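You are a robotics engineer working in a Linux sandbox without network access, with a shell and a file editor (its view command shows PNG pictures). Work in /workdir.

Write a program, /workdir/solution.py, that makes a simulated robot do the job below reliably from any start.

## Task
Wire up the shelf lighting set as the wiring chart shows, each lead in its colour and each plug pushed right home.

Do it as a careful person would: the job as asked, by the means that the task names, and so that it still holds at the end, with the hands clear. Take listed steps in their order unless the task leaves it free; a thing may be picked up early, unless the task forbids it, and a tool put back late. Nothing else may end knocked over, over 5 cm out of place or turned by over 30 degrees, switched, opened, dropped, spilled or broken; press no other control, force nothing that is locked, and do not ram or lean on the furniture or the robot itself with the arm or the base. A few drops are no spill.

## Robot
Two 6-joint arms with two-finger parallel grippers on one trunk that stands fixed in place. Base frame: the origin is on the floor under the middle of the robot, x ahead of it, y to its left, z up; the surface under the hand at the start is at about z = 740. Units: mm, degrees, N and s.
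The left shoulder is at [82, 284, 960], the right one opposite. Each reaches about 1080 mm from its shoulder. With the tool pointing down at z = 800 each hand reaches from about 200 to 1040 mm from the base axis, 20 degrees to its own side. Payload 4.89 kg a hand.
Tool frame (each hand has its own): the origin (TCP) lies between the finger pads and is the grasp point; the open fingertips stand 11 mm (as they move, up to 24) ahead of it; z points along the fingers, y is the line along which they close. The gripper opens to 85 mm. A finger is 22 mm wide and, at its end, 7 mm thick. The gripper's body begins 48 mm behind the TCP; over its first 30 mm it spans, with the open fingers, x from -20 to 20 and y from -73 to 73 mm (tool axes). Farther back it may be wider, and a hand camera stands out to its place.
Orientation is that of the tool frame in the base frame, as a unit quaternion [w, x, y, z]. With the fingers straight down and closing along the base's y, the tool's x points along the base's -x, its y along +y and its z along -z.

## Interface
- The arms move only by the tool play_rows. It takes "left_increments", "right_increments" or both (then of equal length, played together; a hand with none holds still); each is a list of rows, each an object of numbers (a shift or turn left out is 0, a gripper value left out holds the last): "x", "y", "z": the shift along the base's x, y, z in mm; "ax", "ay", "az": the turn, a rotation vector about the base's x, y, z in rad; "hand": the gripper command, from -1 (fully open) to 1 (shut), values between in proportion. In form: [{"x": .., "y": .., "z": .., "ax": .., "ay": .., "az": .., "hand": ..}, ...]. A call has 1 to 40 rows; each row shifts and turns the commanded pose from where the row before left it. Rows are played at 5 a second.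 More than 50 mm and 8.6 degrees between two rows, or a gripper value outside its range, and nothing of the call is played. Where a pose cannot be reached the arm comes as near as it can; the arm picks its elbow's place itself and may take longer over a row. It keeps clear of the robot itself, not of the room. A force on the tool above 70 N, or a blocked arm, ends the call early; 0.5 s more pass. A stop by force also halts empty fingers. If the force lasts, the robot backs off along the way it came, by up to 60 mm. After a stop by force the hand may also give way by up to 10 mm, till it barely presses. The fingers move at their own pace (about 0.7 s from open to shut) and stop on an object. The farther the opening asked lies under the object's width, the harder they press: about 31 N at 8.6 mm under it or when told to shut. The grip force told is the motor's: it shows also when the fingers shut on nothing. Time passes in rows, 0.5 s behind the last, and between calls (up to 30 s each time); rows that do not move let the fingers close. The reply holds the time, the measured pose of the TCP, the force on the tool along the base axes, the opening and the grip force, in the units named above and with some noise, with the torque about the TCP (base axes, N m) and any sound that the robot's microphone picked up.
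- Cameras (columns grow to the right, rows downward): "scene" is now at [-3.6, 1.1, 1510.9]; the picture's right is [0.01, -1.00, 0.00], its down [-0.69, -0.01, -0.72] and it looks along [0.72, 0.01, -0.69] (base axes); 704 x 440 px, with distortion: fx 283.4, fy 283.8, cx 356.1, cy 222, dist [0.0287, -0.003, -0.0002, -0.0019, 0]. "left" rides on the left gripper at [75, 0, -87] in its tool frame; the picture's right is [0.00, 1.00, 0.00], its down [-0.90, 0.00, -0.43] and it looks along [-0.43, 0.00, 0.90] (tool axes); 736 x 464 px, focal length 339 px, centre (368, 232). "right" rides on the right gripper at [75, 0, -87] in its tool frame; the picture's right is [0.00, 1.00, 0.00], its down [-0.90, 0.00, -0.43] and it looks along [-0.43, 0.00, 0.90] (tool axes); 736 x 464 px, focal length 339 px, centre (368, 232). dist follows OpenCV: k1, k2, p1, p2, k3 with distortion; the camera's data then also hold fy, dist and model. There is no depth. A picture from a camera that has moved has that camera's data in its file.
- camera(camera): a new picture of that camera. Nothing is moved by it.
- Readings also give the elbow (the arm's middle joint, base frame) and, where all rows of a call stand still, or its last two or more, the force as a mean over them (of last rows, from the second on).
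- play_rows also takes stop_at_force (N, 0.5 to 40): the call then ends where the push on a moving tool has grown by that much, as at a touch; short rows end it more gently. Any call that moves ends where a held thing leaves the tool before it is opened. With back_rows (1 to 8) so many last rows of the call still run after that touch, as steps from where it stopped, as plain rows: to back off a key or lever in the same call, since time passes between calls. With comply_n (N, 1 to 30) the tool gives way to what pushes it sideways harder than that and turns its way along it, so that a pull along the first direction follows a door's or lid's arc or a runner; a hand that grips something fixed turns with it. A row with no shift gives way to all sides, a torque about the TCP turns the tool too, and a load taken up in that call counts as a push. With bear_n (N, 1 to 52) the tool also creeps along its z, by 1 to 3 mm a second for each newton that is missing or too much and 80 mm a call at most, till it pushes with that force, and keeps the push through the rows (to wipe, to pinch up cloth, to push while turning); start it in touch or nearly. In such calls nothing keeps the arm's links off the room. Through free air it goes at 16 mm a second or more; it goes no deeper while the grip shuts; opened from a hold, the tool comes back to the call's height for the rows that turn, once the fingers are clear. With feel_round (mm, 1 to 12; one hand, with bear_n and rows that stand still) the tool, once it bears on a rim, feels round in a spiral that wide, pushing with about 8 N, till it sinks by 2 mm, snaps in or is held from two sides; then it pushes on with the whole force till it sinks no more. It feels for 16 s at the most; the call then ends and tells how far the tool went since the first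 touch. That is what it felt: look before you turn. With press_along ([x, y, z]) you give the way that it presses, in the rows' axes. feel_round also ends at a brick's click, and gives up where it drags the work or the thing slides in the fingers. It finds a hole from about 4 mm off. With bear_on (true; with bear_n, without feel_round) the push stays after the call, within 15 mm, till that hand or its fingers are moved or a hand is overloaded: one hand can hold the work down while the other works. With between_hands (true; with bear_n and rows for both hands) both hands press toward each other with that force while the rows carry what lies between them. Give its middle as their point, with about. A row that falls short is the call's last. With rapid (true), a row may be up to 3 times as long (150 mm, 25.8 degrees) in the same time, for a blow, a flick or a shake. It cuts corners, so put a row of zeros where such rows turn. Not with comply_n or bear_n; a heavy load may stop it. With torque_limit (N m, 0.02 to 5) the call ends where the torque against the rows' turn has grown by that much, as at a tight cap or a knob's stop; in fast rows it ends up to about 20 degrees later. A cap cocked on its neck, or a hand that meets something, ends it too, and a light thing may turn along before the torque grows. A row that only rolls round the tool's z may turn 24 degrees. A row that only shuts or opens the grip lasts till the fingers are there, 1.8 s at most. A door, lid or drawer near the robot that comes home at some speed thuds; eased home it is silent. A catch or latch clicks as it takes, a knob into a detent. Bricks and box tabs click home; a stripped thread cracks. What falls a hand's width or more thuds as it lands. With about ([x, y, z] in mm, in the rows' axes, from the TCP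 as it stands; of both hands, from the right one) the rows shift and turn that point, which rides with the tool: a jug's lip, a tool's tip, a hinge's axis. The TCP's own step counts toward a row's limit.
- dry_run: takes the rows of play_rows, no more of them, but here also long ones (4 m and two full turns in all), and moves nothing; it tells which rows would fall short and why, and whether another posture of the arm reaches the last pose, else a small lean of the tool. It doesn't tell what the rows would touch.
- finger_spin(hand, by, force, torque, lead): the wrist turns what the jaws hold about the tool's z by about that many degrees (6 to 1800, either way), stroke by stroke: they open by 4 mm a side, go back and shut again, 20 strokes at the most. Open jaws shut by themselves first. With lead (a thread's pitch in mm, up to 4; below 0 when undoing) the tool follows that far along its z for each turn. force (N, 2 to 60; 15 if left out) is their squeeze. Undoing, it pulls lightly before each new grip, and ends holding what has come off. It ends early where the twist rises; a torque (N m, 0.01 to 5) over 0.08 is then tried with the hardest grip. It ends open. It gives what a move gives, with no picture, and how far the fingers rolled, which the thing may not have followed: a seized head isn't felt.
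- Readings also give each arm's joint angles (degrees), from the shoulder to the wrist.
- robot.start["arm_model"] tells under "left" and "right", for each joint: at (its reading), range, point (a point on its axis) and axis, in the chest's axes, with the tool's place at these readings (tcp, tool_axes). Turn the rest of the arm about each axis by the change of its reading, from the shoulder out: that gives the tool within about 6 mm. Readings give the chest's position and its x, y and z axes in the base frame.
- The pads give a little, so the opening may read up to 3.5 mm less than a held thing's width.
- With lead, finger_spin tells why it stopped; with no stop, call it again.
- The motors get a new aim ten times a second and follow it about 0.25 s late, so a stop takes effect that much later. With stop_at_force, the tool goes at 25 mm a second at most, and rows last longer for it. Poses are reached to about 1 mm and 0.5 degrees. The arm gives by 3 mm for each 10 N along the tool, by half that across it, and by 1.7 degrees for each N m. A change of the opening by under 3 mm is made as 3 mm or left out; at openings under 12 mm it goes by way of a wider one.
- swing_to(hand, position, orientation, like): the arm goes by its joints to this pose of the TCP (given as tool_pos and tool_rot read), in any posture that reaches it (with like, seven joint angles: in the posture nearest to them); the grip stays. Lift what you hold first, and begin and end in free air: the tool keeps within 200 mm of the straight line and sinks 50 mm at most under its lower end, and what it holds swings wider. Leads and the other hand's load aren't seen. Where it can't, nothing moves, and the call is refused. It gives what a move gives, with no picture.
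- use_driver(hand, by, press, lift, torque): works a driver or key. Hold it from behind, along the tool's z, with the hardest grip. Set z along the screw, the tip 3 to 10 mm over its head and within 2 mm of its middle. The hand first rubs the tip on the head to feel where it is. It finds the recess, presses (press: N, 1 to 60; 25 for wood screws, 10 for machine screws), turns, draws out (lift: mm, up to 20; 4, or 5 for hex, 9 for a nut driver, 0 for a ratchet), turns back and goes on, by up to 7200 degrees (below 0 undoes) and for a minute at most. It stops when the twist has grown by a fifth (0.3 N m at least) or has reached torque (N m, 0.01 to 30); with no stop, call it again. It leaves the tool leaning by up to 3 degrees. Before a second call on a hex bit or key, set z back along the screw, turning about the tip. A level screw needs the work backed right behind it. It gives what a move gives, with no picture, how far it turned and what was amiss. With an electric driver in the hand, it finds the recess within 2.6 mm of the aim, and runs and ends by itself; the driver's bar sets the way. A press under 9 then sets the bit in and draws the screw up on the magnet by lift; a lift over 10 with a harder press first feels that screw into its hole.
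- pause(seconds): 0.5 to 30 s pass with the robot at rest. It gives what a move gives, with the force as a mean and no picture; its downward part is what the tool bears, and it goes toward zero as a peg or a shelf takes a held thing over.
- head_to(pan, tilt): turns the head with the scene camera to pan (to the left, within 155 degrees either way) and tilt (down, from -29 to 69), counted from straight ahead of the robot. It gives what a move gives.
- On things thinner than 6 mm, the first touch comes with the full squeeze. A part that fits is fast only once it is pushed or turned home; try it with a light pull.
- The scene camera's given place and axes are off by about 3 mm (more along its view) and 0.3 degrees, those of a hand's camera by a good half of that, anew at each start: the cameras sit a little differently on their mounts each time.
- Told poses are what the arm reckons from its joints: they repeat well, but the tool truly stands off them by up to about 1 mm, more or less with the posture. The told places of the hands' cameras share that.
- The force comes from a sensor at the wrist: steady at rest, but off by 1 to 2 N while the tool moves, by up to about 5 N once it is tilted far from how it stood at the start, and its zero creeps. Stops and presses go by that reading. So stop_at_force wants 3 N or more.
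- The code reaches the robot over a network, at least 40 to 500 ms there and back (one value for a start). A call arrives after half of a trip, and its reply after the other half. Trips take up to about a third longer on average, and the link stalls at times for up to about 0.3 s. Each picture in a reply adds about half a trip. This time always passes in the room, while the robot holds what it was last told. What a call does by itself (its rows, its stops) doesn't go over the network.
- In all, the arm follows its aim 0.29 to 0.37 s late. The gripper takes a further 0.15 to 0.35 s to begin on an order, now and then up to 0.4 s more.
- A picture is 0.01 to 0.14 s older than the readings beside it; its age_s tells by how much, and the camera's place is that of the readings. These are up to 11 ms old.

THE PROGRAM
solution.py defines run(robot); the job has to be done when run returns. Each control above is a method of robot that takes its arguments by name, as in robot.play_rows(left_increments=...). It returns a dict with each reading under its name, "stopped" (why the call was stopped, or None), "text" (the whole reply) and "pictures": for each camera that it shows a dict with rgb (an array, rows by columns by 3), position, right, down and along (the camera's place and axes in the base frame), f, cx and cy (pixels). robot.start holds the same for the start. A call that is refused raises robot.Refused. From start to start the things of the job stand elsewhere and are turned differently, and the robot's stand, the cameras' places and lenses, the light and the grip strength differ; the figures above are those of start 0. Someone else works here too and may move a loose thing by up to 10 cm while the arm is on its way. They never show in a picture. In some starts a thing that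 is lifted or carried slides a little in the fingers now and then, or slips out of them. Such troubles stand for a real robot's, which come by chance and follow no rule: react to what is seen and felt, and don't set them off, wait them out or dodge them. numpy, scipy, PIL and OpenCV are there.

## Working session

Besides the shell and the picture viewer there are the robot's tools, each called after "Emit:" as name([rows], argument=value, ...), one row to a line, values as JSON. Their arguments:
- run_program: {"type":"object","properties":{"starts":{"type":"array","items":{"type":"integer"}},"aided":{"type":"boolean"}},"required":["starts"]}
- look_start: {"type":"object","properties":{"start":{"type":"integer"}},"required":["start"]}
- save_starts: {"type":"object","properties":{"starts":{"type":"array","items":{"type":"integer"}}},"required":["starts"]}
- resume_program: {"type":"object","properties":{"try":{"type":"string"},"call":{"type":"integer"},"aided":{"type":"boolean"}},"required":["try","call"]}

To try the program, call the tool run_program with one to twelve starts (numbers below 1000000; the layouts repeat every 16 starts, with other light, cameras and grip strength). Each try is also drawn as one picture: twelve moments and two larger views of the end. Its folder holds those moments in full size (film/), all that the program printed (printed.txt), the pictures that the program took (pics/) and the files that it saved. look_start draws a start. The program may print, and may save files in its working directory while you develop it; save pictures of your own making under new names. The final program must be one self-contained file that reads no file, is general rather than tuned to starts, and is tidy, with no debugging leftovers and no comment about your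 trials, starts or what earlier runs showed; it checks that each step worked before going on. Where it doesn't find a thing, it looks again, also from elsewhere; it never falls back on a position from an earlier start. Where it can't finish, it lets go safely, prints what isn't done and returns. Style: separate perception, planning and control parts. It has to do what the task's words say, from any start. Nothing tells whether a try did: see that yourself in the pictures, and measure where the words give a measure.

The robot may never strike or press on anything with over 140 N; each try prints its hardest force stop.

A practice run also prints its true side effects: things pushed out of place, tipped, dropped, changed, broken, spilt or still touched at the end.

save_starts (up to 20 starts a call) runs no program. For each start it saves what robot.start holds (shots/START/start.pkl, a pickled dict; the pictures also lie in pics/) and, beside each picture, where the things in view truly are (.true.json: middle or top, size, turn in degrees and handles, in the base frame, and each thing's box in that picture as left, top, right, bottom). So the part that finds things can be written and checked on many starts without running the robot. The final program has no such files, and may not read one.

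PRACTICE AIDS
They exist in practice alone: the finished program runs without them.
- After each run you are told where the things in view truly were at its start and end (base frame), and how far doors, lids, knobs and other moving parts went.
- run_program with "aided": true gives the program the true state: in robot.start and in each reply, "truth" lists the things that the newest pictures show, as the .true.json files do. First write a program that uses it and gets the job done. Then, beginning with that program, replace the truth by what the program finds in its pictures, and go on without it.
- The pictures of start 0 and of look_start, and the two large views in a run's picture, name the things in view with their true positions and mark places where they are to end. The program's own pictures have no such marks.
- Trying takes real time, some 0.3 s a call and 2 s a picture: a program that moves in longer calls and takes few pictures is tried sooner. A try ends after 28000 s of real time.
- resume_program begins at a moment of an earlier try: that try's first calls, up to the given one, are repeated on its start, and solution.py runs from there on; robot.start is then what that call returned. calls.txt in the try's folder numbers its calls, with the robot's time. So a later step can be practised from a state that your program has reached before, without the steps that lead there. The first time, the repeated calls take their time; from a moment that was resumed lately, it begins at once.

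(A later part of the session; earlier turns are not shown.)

View /workdir/v/a.png

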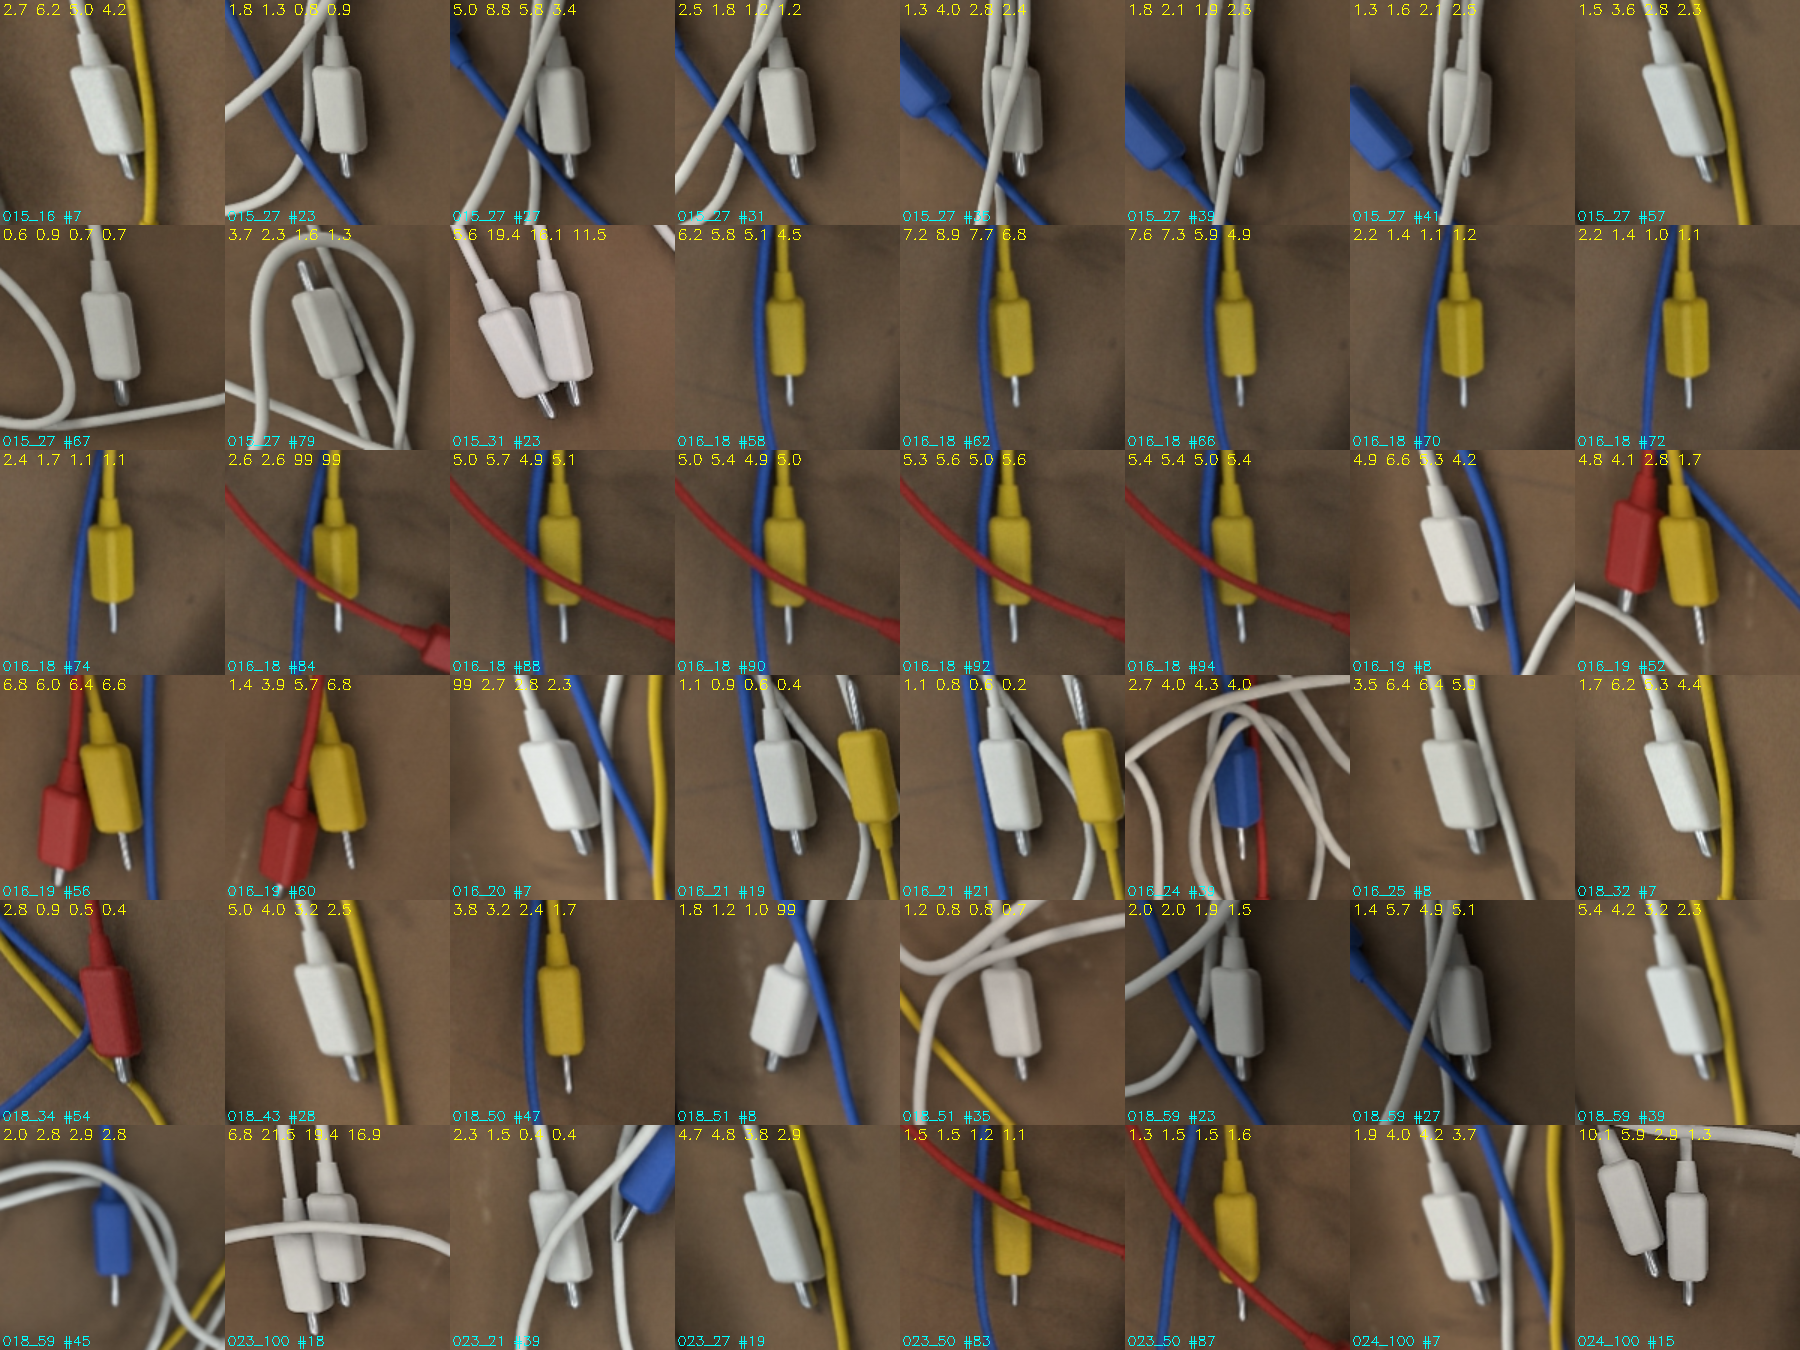

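```bash
cd /workdir; ls; cmp solution.py dev/rel_v2.py && echo same; wc -l solution.py; cat dev/checker.py
```

```text
dev
pics
runs
shots
solution.py
start0
v
same
2221 solution.py
"""development only: looks at the finished wiring so that the truth lists the white leads"""
import numpy as np
def run(robot):
    seen={};plugs={}
    def note(r):
        T=r.get('truth') or []
        for i,t in enumerate(T):
            if t['name'].endswith('plug'): plugs[round(t['centre'][1]/6)]=t
            if [u['name'] for u in T[i:i+3]]==['white lead','white plug','white plug']:
                seen[round(t['centre'][0]),round(t['centre'][1])]=sorted((round(T[i+1]['centre'][1]),round(T[i+2]['centre'][1])),reverse=True)
        return len(T)
    n=[note(robot.camera(camera=c)) for c in ('left','right','scene')]
    for pan in (-40,-50,-56,-62,-68,-74,-80,-88):
        robot.head_to(pan=pan,tilt=30);n.append(note(robot.camera(camera='scene')))
    pairs=sorted({tuple(p) for p in seen.values()},reverse=True)
    print(n,'pairs',pairs,'spans',[a-b for a,b in pairs])
    print('x',[(t['name'][0],round(t['centre'][0],1)) for _,t in sorted(plugs.items(),reverse=True)])
```

```bash
cd /workdir; sed -n 1,520p solution.py
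```

```text
"""Wires up the shelf lighting set as its wiring chart shows.

Parts: geometry, perception (pictures -> sockets, chart, plugs, leads), planning (what to do
next, with which hand and grip), control (guarded motions and skills) and the job itself.
Lengths are in mm and angles in degrees, in the base frame, unless a name says otherwise.
"""
import itertools
import math
from dataclasses import dataclass, replace

import cv2
import numpy as np
from scipy import ndimage
from scipy.optimize import linear_sum_assignment
from scipy.spatial.transform import Rotation

cv2.setNumThreads(1)

HANDS = ("left", "right")
COLOURS = ("red", "yellow", "blue", "white")
LETTERS = "ABCD"
UP = np.array([0.0, 0.0, 1.0])

# The robot
BENCH_Z = 740.0
CAMERA_MOUNT = np.array([75.0, 0.0, -87.0])
FULL_OPENING = 85.0
PAD_HALF_WIDTH = 11.0
TIP_OPEN = 11.0                 # fingertips ahead of the TCP, jaws wide open
TIP_SHUT = 24.0                 # the same with the jaws nearly shut
WIDEST_HEADING = 160.0

# The lighting set
COLOURED_WIRING = {"red": ("POWER", "DRIVER"), "yellow": ("SENSE", "SENSOR"), "blue": ("DIM", "DIMMER")}
BODY_LENGTH = 27.0
BODY_WIDTH = 13.0
BODY_DIAGONAL = 18.2
BOOT_LENGTH = 10.0
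PIN_LENGTH = {"red": 9.0, "yellow": 14.0, "blue": 14.0, "white": 9.0}
PIN_RADIUS = {"red": 2.75, "yellow": 1.75, "blue": 1.75, "white": 2.75}
CORD_LENGTH = 477.0
CORD_RADIUS = 2.0
RING_RADIUS = 7.5
SOCKET_HEIGHT = 23.8
BOX_HEIGHT = 62.0


# ======================================================================================
# Geometry
# ======================================================================================

def direction(heading):
    """Level unit vector at this angle from the base's x."""
    angle = math.radians(heading)
    return np.array([math.cos(angle), math.sin(angle), 0.0])


def heading_of(vector):
    return math.degrees(math.atan2(vector[1], vector[0]))


def wrap(angle):
    return (angle + 180.0) % 360.0 - 180.0


def frame(heading, pitch=0.0, roll=0.0):
    """Axes (forward, left, up) of something turned to a heading, nose raised by pitch."""
    return Rotation.from_euler("ZYX", [heading, -pitch, roll], degrees=True).as_matrix()


def tool_axes(heading, tilt):
    """Tool pointing down and leaning forward by tilt, camera behind, jaws closing sideways."""
    return frame(heading, tilt) @ np.diag([-1.0, 1.0, -1.0])


def grid(xs, ys):
    return np.stack(np.meshgrid(xs, ys, indexing="ij"), -1)


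def sample(image, uv, outside=0):
    """Bilinear samples of an image at (column, row) positions of any shape."""
    flat = np.asarray(uv, np.float32).reshape(-1, 2)
    count = len(flat)
    padded = np.zeros(((count // 1024 + 1) * 1024, 2), np.float32)
    padded[:count] = flat
    values = cv2.remap(image, padded.reshape(-1, 1024, 2), None, cv2.INTER_LINEAR,
                       borderValue=(outside,) * 4)
    return values.reshape(len(padded), -1)[:count].reshape(np.shape(uv)[:-1] + image.shape[2:])


@dataclass
class Pose:
    """A TCP position with the tool's heading and forward tilt."""
    point: np.ndarray
    heading: float
    tilt: float

    @property
    def axes(self):
        return tool_axes(self.heading, self.tilt)

    def shifted(self, shift):
        return Pose(self.point + shift, self.heading, self.tilt)

    def at_height(self, z):
        return Pose(np.array([self.point[0], self.point[1], z]), self.heading, self.tilt)

    def towards(self, other, share):
        return Pose(self.point + share * (other.point - self.point),
                    self.heading + share * (other.heading - self.heading), self.tilt + share * (other.tilt - self.tilt))

    @staticmethod
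    def for_camera(place, heading, tilt):
        return Pose(np.asarray(place, float) - tool_axes(heading, tilt) @ CAMERA_MOUNT, heading, tilt)


class View:
    """A hand camera's picture with its pinhole model and the tool pose it was taken from."""

    def __init__(self, picture, tool_point, tool_rotation, opening, mount, mount_axes):
        self.rgb = np.ascontiguousarray(picture["rgb"])
        self.focal = float(picture["f"])
        self.centre = np.array([picture["cx"], picture["cy"]], float) - 0.5
        if picture.get("dist") is not None:
            lens = np.array([[self.focal, 0, self.centre[0]],
                             [0, picture.get("fy", self.focal), self.centre[1]], [0, 0, 1]])
            square = lens.copy()
            square[1, 1] = self.focal
            self.rgb = cv2.undistort(self.rgb, lens, np.array(picture["dist"], float), None, square)
        self.tool_point, self.tool_rotation, self.opening = tool_point, tool_rotation, opening
        self.axes = tool_rotation @ mount_axes
        self.place = self.from_tool(mount)

    def depth(self, points):
        return (points - self.place) @ self.axes[:, 2]

    def project(self, points):
        local = (points - self.place) @ self.axes
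        return self.centre + self.focal * local[..., :2] / np.maximum(local[..., 2:], 1.0)

    def rays(self, uv):
        flat = (np.asarray(uv, float) - self.centre) / self.focal
        return flat @ self.axes[:, :2].T + self.axes[:, 2]

    def on_plane(self, uv, point, normal):
        rays = self.rays(uv)
        return self.place + rays * (((point - self.place) @ normal) / (rays @ normal))[..., None]

    def from_tool(self, points):
        return self.tool_point + points @ self.tool_rotation.T

    def to_tool(self, points):
        return (points - self.tool_point) @ self.tool_rotation

    def gripper_mask(self):
        """True where the hand's own fingers and links fill the picture."""
        mask = np.zeros(self.rgb.shape[:2], np.uint8)
        half = self.opening / 2
        tip = TIP_OPEN + (TIP_SHUT - TIP_OPEN) * math.sqrt(max(0.0, 1 - (half / 42.5) ** 2))
        for side in (-1, 1):
            parts = ([(x, y, z) for x in (-12, 12) for y in (half - 1, half + 15)
                      for z in (tip + 1.5, tip - 40)],
                     [(x, y, z) for x in (-20, 20) for y, z in
                      ((half - 1, tip - 38), (half + 32, tip - 30), (75, -55), (10, -55))])
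            for corners in parts:
                uv = self.project(self.from_tool(np.array(corners, float) * [1, side, 1]))
                cv2.fillConvexPoly(mask, cv2.convexHull(uv.round().astype(np.int32)), 1)
        mask[-25:] = 1
        return mask > 0


class Kinematics:
    """One arm's chain, for telling beforehand whether poses are in reach."""
    JOINTS = [0, 1, 3, 4, 5, 6]
    LIMIT_MARGIN = 4.0
    LEAST_ELBOW_BEND = 22.0

    def __init__(self, start, hand):
        model = start["arm_model"][hand]
        chest = np.array(start["chest axes"], float).T
        origin = np.array(start["chest position"], float)
        self.rest = np.radians(np.array(model["at"], float)[self.JOINTS])
        limits = np.array(model["range"], float)[self.JOINTS] + [self.LIMIT_MARGIN, -self.LIMIT_MARGIN]
        limits[2, 0] = self.LEAST_ELBOW_BEND
        self.limits = np.radians(limits)
        self.points = np.array(model["point"], float)[self.JOINTS] @ chest.T + origin
        axes = np.array(model["axis"], float)[self.JOINTS] @ chest.T
        self.axes = axes / np.linalg.norm(axes, axis=1, keepdims=True)
        self.tcp = chest @ np.array(model["tcp"], float) + origin
        self.tool = chest @ np.array(model["tool_axes"], float).T

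    def forward(self, angles):
        rotation, shift, points, axes = np.eye(3), np.zeros(3), [], []
        for point, axis, turn in zip(self.points, self.axes, angles - self.rest):
            points.append(rotation @ point + shift)
            axes.append(rotation @ axis)
            step = cv2.Rodrigues(axis * turn)[0]
            shift = shift + rotation @ (point - step @ point)
            rotation = rotation @ step
        return rotation @ self.tcp + shift, rotation @ self.tool, np.array(points), np.array(axes)

    def reaches(self, pose):
        """Whether the arm gets there in its usual posture, well within its joints' ranges."""
        angles, goal = self.rest.copy(), pose.axes
        angles[5] += math.radians(pose.heading) * self.axes[5, 2]
        for _ in range(25):
            tcp, rotation, points, axes = self.forward(angles)
            error = np.r_[pose.point - tcp, 300 * cv2.Rodrigues(goal @ rotation.T)[0].ravel()]
            if np.linalg.norm(error) < 1.0:
                return bool(np.all((angles >= self.limits[:, 0]) & (angles <= self.limits[:, 1])))
            jacobian = np.vstack([np.cross(axes, tcp - points).T, 300 * axes.T])
            step = np.linalg.solve(jacobian.T @ jacobian + 25 * np.eye(6), jacobian.T @ error)
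            angles = angles + step * min(1.0, 0.4 / np.abs(step).max())
            angles[2] = max(angles[2], 0.15)
        return False


# ======================================================================================
# Perception: the hand cameras' mounts, the sockets and the chart
# ======================================================================================

PAD_OUTLINE = (9.6, 10.2, 6.4)      # x and z of a pad's rounded corner, and its plate's thickness


def true_mount(views):
    """Where a camera really sits (tool axes), from the outline of the open fingers."""
    view, edges, outward = views[0], [], []
    half, side_x = view.opening / 2, PAD_HALF_WIDTH
    corner_x, corner_z, plate = PAD_OUTLINE
    for side in (-1, 1):
        for first, last, count, normal in (
                ((corner_x, half + 1.5, corner_z), (corner_x, half + 5, corner_z), 10, (0, 0, 1)),
                ((5, half, TIP_OPEN), (-5, half, TIP_OPEN), 8, (0, -1, 0)),
                ((-side_x, half, TIP_OPEN - 8), (-side_x, half, TIP_OPEN - 30), 10, (0, -1, 0)),
                ((side_x, half + plate, TIP_OPEN - 4), (side_x, half + plate, TIP_OPEN - 9), 6, (0, 1, 0))):
            edges.append(np.linspace(first, last, count) * [1, side, 1])
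            outward.append(np.tile(np.array(normal) * [1, side, 1], (count, 1)))
    edges, outward = view.from_tool(np.vstack(edges)), np.vstack(outward) @ view.tool_rotation.T
    brightness = np.mean([np.sqrt(v.rgb.max(-1).astype(np.float32)) for v in views], axis=0)
    brightness = cv2.GaussianBlur(brightness, (0, 0), 0.7)
    error = np.zeros(3)
    for step, count in ((0.5, 12), (0.1, 6)):
        steps = np.arange(-count, count + 1) * step
        errors = error + np.stack(np.meshgrid(steps, steps, steps), -1).reshape(-1, 3)
        moved = edges - (errors @ view.tool_rotation.T)[:, None]
        contrast = (sample(brightness, view.project(moved + 0.45 * outward))
                    - sample(brightness, view.project(moved - 0.45 * outward)))
        error = errors[(contrast.mean(1) - 0.002 * (errors ** 2).sum(1)).argmax()]
    return view.to_tool(view.place) + error


@dataclass(eq=False)
class Socket:
    point: np.ndarray
    colour: str
    on_controller: bool
    glyph: np.ndarray = None        # the letter printed over it, if any
    name: str = ""


@dataclass
class Row:
    """The boxes' front faces: a point on them and the way that plugs go in."""
    middle: np.ndarray
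    heading: float
    sockets: list

    @property
    def inward(self):
        return direction(self.heading)

    @property
    def leftward(self):
        return direction(self.heading + 90)

    def gap(self, points):
        """How far points lie in front of the faces."""
        return (self.middle - points) @ self.inward


def face_picture(view, point, leftward, half_width, below, above, step):
    """The upright plane through a point, seen square on; also each pixel's place."""
    offsets = grid(np.arange(above, -below - 1e-6, -step), np.arange(half_width, -half_width - 1e-6, -step))
    places = point + offsets[..., :1] * UP + offsets[..., 1:] * leftward
    return sample(view.rgb, view.project(places)).astype(np.float32), places


def ring_response(picture, step):
    """How well each pixel of a square-on picture does as the middle of a socket's ring and hole."""
    logs = cv2.GaussianBlur(np.log(picture + 12), (0, 0), 0.6 / step)
    gx, gy = cv2.Sobel(logs, -1, 1, 0) / (8 * step), cv2.Sobel(logs, -1, 0, 1) / (8 * step)
    energy = (gx ** 2 + gy ** 2).mean(-1) + 0.025 ** 2
    cos2, sin2 = (gx ** 2 - gy ** 2).mean(-1) / energy, (2 * gx * gy).mean(-1) / energy
    reach = math.ceil(10 / step)
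    dy, dx = np.mgrid[-reach:reach + 1, -reach:reach + 1] * step
    radius, angle = np.hypot(dx, dy), np.arctan2(dy, dx)

    def mean_over(image, weight, factor=1.0):
        return cv2.filter2D(image, -1, (weight * factor / weight.sum()).astype(np.float32))

    def roundness(weight):
        return np.maximum(mean_over(cos2, weight, np.cos(2 * angle)) + mean_over(sin2, weight, np.sin(2 * angle)), 0)

    rim, hole = np.exp(-0.5 * ((radius - RING_RADIUS) / 0.6) ** 2), np.exp(-0.5 * ((radius - 3.0) / 0.7) ** 2)
    quarters = np.array([roundness(rim * np.maximum(np.cos(angle - turn), 0) ** 4)
                         for turn in np.arange(4) * math.pi / 2])
    bright = logs.max(-1)
    ring = 1.0 * (np.abs(radius - 5.5) < 0.7)
    level = mean_over(bright, ring)
    spread = np.sqrt(np.maximum(mean_over(bright ** 2, ring) - level ** 2, 0))
    dark_hole = np.clip((level - mean_over(bright, 1.0 * (radius < 1.3))) / 0.2, 0.3, 1)
    return np.sqrt((quarters.min(0) + quarters.mean(0)) / 2 * roundness(hole)) * dark_hole / (1 + (spread / 0.2) ** 2)


def peak_offset(values):
    """Where between three samples their parabola peaks."""
    bend = values[0] - 2 * values[1] + values[2]
    return 0.0 if bend >= 0 else float(np.clip(0.5 * (values[0] - values[2]) / bend, -0.5, 0.5))


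def ring_peaks(picture, places, step, least):
    """(response, place) of the rings in a square-on picture."""
    response = ring_response(picture, step)
    peaks = (response == ndimage.maximum_filter(response, round(16 / step))) & (response > least)
    found = []
    for i, j in np.argwhere(peaks[1:-1, 1:-1]) + 1:
        place = (places[i, j] + peak_offset(response[i - 1:i + 2, j]) * (places[i + 1, j] - places[i, j])
                 + peak_offset(response[i, j - 1:j + 2]) * (places[i, j + 1] - places[i, j]))
        found.append((float(response[i, j]), place))
    return found


def rings_in_view(view, socket_z):
    """Sockets that a picture shows, as (response, place), trying several distances to the faces."""
    leftward, step, best = np.array([0.0, 1.0, 0.0]), 0.6, []
    for distance in (110, 135, 160, 185, 215, 250):
        point = np.array([view.place[0] + distance, view.place[1], socket_z])
        picture, places = face_picture(view, point, leftward, 1.15 * distance, 24, 24, step)
        rings = ring_peaks(picture, places, step, 0.55)
        if sum(r for r, _ in rings) > sum(r for r, _ in best):
            best = rings
    return [(r, view.on_plane(view.project(p), socket_z * UP, UP)) for r, p in best]


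def socket_from(view, point, leftward):
    """Reads a socket's colour, the shade of its box and the letter over it."""
    step = 0.4
    picture, places = face_picture(view, point, leftward, 14, 12, 26, step)
    radius = np.linalg.norm(places - point, axis=-1)
    ring = np.median(picture[(radius > 4.8) & (radius < 6.5)], axis=0) + 4
    face = np.median(picture[(radius > 9) & (radius < 12) & (places[..., 2] < point[2] + 5)], axis=0) + 4
    red, blue = math.log(ring[0] / ring[1]), math.log(ring[2] / ring[1])
    colour = "red" if red > 0.5 else "yellow" if blue < -0.65 else "blue" if blue - red > 0.5 else "white"
    grey = picture.mean(-1)[:round(18 / step)]
    letters = glyphs(1 - grey / np.maximum(np.percentile(grey, 85, axis=1, keepdims=True), 1), 8 / step, 17 / step)
    glyph = min(letters, key=lambda g: abs(g[0][0] - grey.shape[1] / 2))[1] if letters else None
    return Socket(point, colour, bool(face.mean() < 55 and face.max() < 0.75 * ring.max()), glyph)


def find_row(views, bench_z):
    """All sockets that the pictures show, from left to right, or None."""
    socket_z = bench_z + SOCKET_HEIGHT
    seen = [(response, place, view) for view in views for response, place in rings_in_view(view, socket_z)]
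    if len(seen) < 4:
        return None
    places = np.array([place for _, place, _ in seen])
    lines = [np.polyfit([a[1], b[1]], [a[0], b[0]], 1) for a, b in itertools.combinations(places, 2)
             if abs(a[1] - b[1]) > 100]
    if not lines:
        return None
    inside = max((np.abs(np.polyval(line, places[:, 1]) - places[:, 0]) < 5 for line in lines), key=np.sum)
    line = np.polyfit(places[inside, 1], places[inside, 0], 1)
    row = Row(places[inside].mean(0), -math.degrees(math.atan(line[0])), [])
    seen = [(view.on_plane(view.project(place), row.middle, row.inward), view)
            for (_, place, view), keep in zip(seen, inside) if keep]
    for place, view in sorted(seen, key=lambda s: abs(s[0][1] - s[1].place[1])):
        if all(np.linalg.norm(place - socket.point) > 15 for socket in row.sockets):
            socket = socket_from(view, place, row.leftward)
            socket.point = np.array([place[0], place[1], socket_z])
            row.sockets.append(socket)
    row.sockets.sort(key=lambda socket: -socket.point[1])
    row.middle = (row.sockets[0].point + row.sockets[-1].point) / 2
    return row


def socket_in_view(view, expected, row):
    """Where a picture shows the socket on its face, near the expected place, or None."""
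    step = 0.35
    picture, places = face_picture(view, expected, row.leftward, 18, 18, 18, step)
    rings = [r for r in ring_peaks(picture, places, step, 0.45) if np.linalg.norm(r[1] - expected) < 6]
    return max(rings, key=lambda ring: ring[0])[1] if rings else None


GLYPH_SIZE = 24


def normal_glyph(ink):
    glyph = cv2.GaussianBlur(cv2.resize(ink, (GLYPH_SIZE, GLYPH_SIZE), interpolation=cv2.INTER_AREA), (0, 0), 1.3)
    glyph = glyph - glyph.mean()
    return glyph / (np.linalg.norm(glyph) + 1e-9)


def glyphs(ink, lowest, highest):
    """(middle, normalised picture) of each blot of ink that is as high as a letter."""
    _, labels, boxes, middles = cv2.connectedComponentsWithStats((ink > 0.55 * np.percentile(ink, 98)).astype(np.uint8))
    return [(middles[k], normal_glyph((ink * (labels == k))[y:y + h, x:x + w].astype(np.float32)))
            for k, (x, y, w, h, _) in enumerate(boxes) if k and lowest <= h <= highest and 0.5 * h <= w <= 1.4 * h]


def drawn_letters():
    """Plain sans-serif A, B, C and D."""
    def arc(x, y, rx, ry, first, last):
        angles = np.radians(np.linspace(first, last, 20))
        return list(zip(x + rx * np.cos(angles), y + ry * np.sin(angles)))

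    strokes = {"A": [[(8, 96), (50, 4), (92, 96)], [(24, 68), (76, 68)]],
               "B": [[(10, 7)] + arc(58, 28, 26, 21, -90, 90) + [(10, 49)],
                     [(10, 7), (10, 93)] + arc(60, 71, 30, 22, 90, -90)],
               "C": [arc(52, 50, 43, 43, 35, 325)],
               "D": [[(10, 7), (10, 93)] + arc(42, 50, 48, 43, 90, -90) + [(10, 7)]]}
    letters = []
    for letter in LETTERS:
        canvas = np.zeros((100, 100), np.uint8)
        cv2.polylines(canvas, [np.array(s).round().astype(np.int32) for s in strokes[letter]], False, 1, 15)
        letters.append(normal_glyph(canvas.astype(np.float32)))
    return letters


def read_letters(found):
    """The order of A to D that fits these glyphs best, or None where they don't fit."""
    if len(found) != len(LETTERS) or any(glyph is None for glyph in found):
        return None
    fit = np.array([[float((glyph * letter).sum()) for letter in drawn_letters()] for glyph in found])
    rows, columns = linear_sum_assignment(-fit)
    if fit[rows, columns].min() < 0.55 or (fit.argmax(1) != columns).sum() > 1:
        return None
    return [LETTERS[k] for k in columns]


def chart_bars(view):
    """The coloured lines of the chart from top to bottom: (colour, left end, right end), in an
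    upright copy of the picture, which is returned too."""
    picture = np.ascontiguousarray(view.rgb[::-1, ::-1])
    logs = np.log(cv2.GaussianBlur(picture.astype(np.float32), (0, 0), 0.8) + 8)
    paper = cv2.morphologyEx(logs, cv2.MORPH_CLOSE, np.ones((21, 1), np.uint8))
    tint = logs - paper
    red, blue = tint[..., 0] - tint[..., 1], tint[..., 2] - tint[..., 1]
    masks = {"red": (red > 0.45) & (blue > -0.3), "yellow": (blue < -0.4) & (red < 0.45), "blue": blue - red > 0.45}
    options = []
    for colour, mask in masks.items():
        mask = cv2.morphologyEx(mask.astype(np.uint8), cv2.MORPH_CLOSE, np.ones((3, 5), np.uint8))
        _, labels, boxes, _ = cv2.connectedComponentsWithStats(mask)
        bars = []
        for k, (x, _, w, _, area) in enumerate(boxes):
            if k and w > 60 and area < 0.1 * w * w:
                rows, columns = np.nonzero(labels == k)
                line = np.polyfit(columns, rows, 1)
                bars.append((colour, np.array([x, np.polyval(line, x)]), np.array([x + w, np.polyval(line, x + w)])))
        options.append(bars)
    for bars in itertools.product(*options):
        bars = sorted(bars, key=lambda bar: bar[2][1])
        length = np.linalg.norm(bars[1][2] - bars[1][1])
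        steps = np.diff([np.r_[bar[1], bar[2]] for bar in bars], axis=0)
        if np.abs(steps[1] - steps[0]).max() < 0.05 * length and 0.1 * length < steps[0, 3] < 0.35 * length:
            return bars, picture
    return None, picture


def read_chart(view):
    """The lights' letters for channels 1 to 4, or None where the picture doesn't show them well."""
    bars, picture = chart_bars(view)
    if bars is None:
        return None
    grey = picture.astype(np.float32).mean(-1)
    start, down, across = bars[2][2], bars[2][2] - bars[1][2], bars[2][2] - bars[2][1]
    found = []
    for _ in LETTERS:
        start = start + down
        offsets = grid(np.linspace(-0.6, 0.6, 60), np.arange(220) * 0.004)
        cell = sample(grey, start + offsets[..., :1] * down + offsets[..., 1:] * across, 255)
        ink = 1 - cell / cv2.morphologyEx(cell, cv2.MORPH_CLOSE, np.ones((15, 15), np.uint8)).clip(1)
        word = sorted((g for g in glyphs(ink, 15, 32) if abs(g[0][1] - 30) < 15), key=lambda g: g[0][0])
        if len(word) < 3 or word[-1][0][0] < 142:
            return None
        (column, line), letter = word[-1]
        found.append(letter)
        miss = (line - 29.5) / 50
        start, down, across = start + miss * down, down * (1 + 0.5 * miss), across * column / 162
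    return read_letters(found)


# ======================================================================================
# Perception: plugs and leads
# ======================================================================================

# Each lead's red, green and blue as multiples of the bench's.
LEAD_TINTS = {"red": (1.46, 0.68, 0.83), "yellow": (1.68, 1.78, 0.75),
              "blue": (0.52, 1.0, 2.3), "white": (1.8, 2.24, 2.85)}


@dataclass
class Bench:
    """The bench top with the row of boxes on it; extent is [front x, right y, left y]."""
    z: float
    row: Row
    extent: np.ndarray = None

    def margin(self, points):
        """How far points lie inside the front and side edges."""
        if self.extent is None:
            return np.full(np.shape(points)[:-1], np.inf)
        x, y = points[..., 0], points[..., 1]
        return np.minimum(x - self.extent[0], np.minimum(y - self.extent[1], self.extent[2] - y))


class Look:
    """A view split into how much each lead colour covers each pixel."""

    def __init__(self, view, bench):
        self.view = view
```

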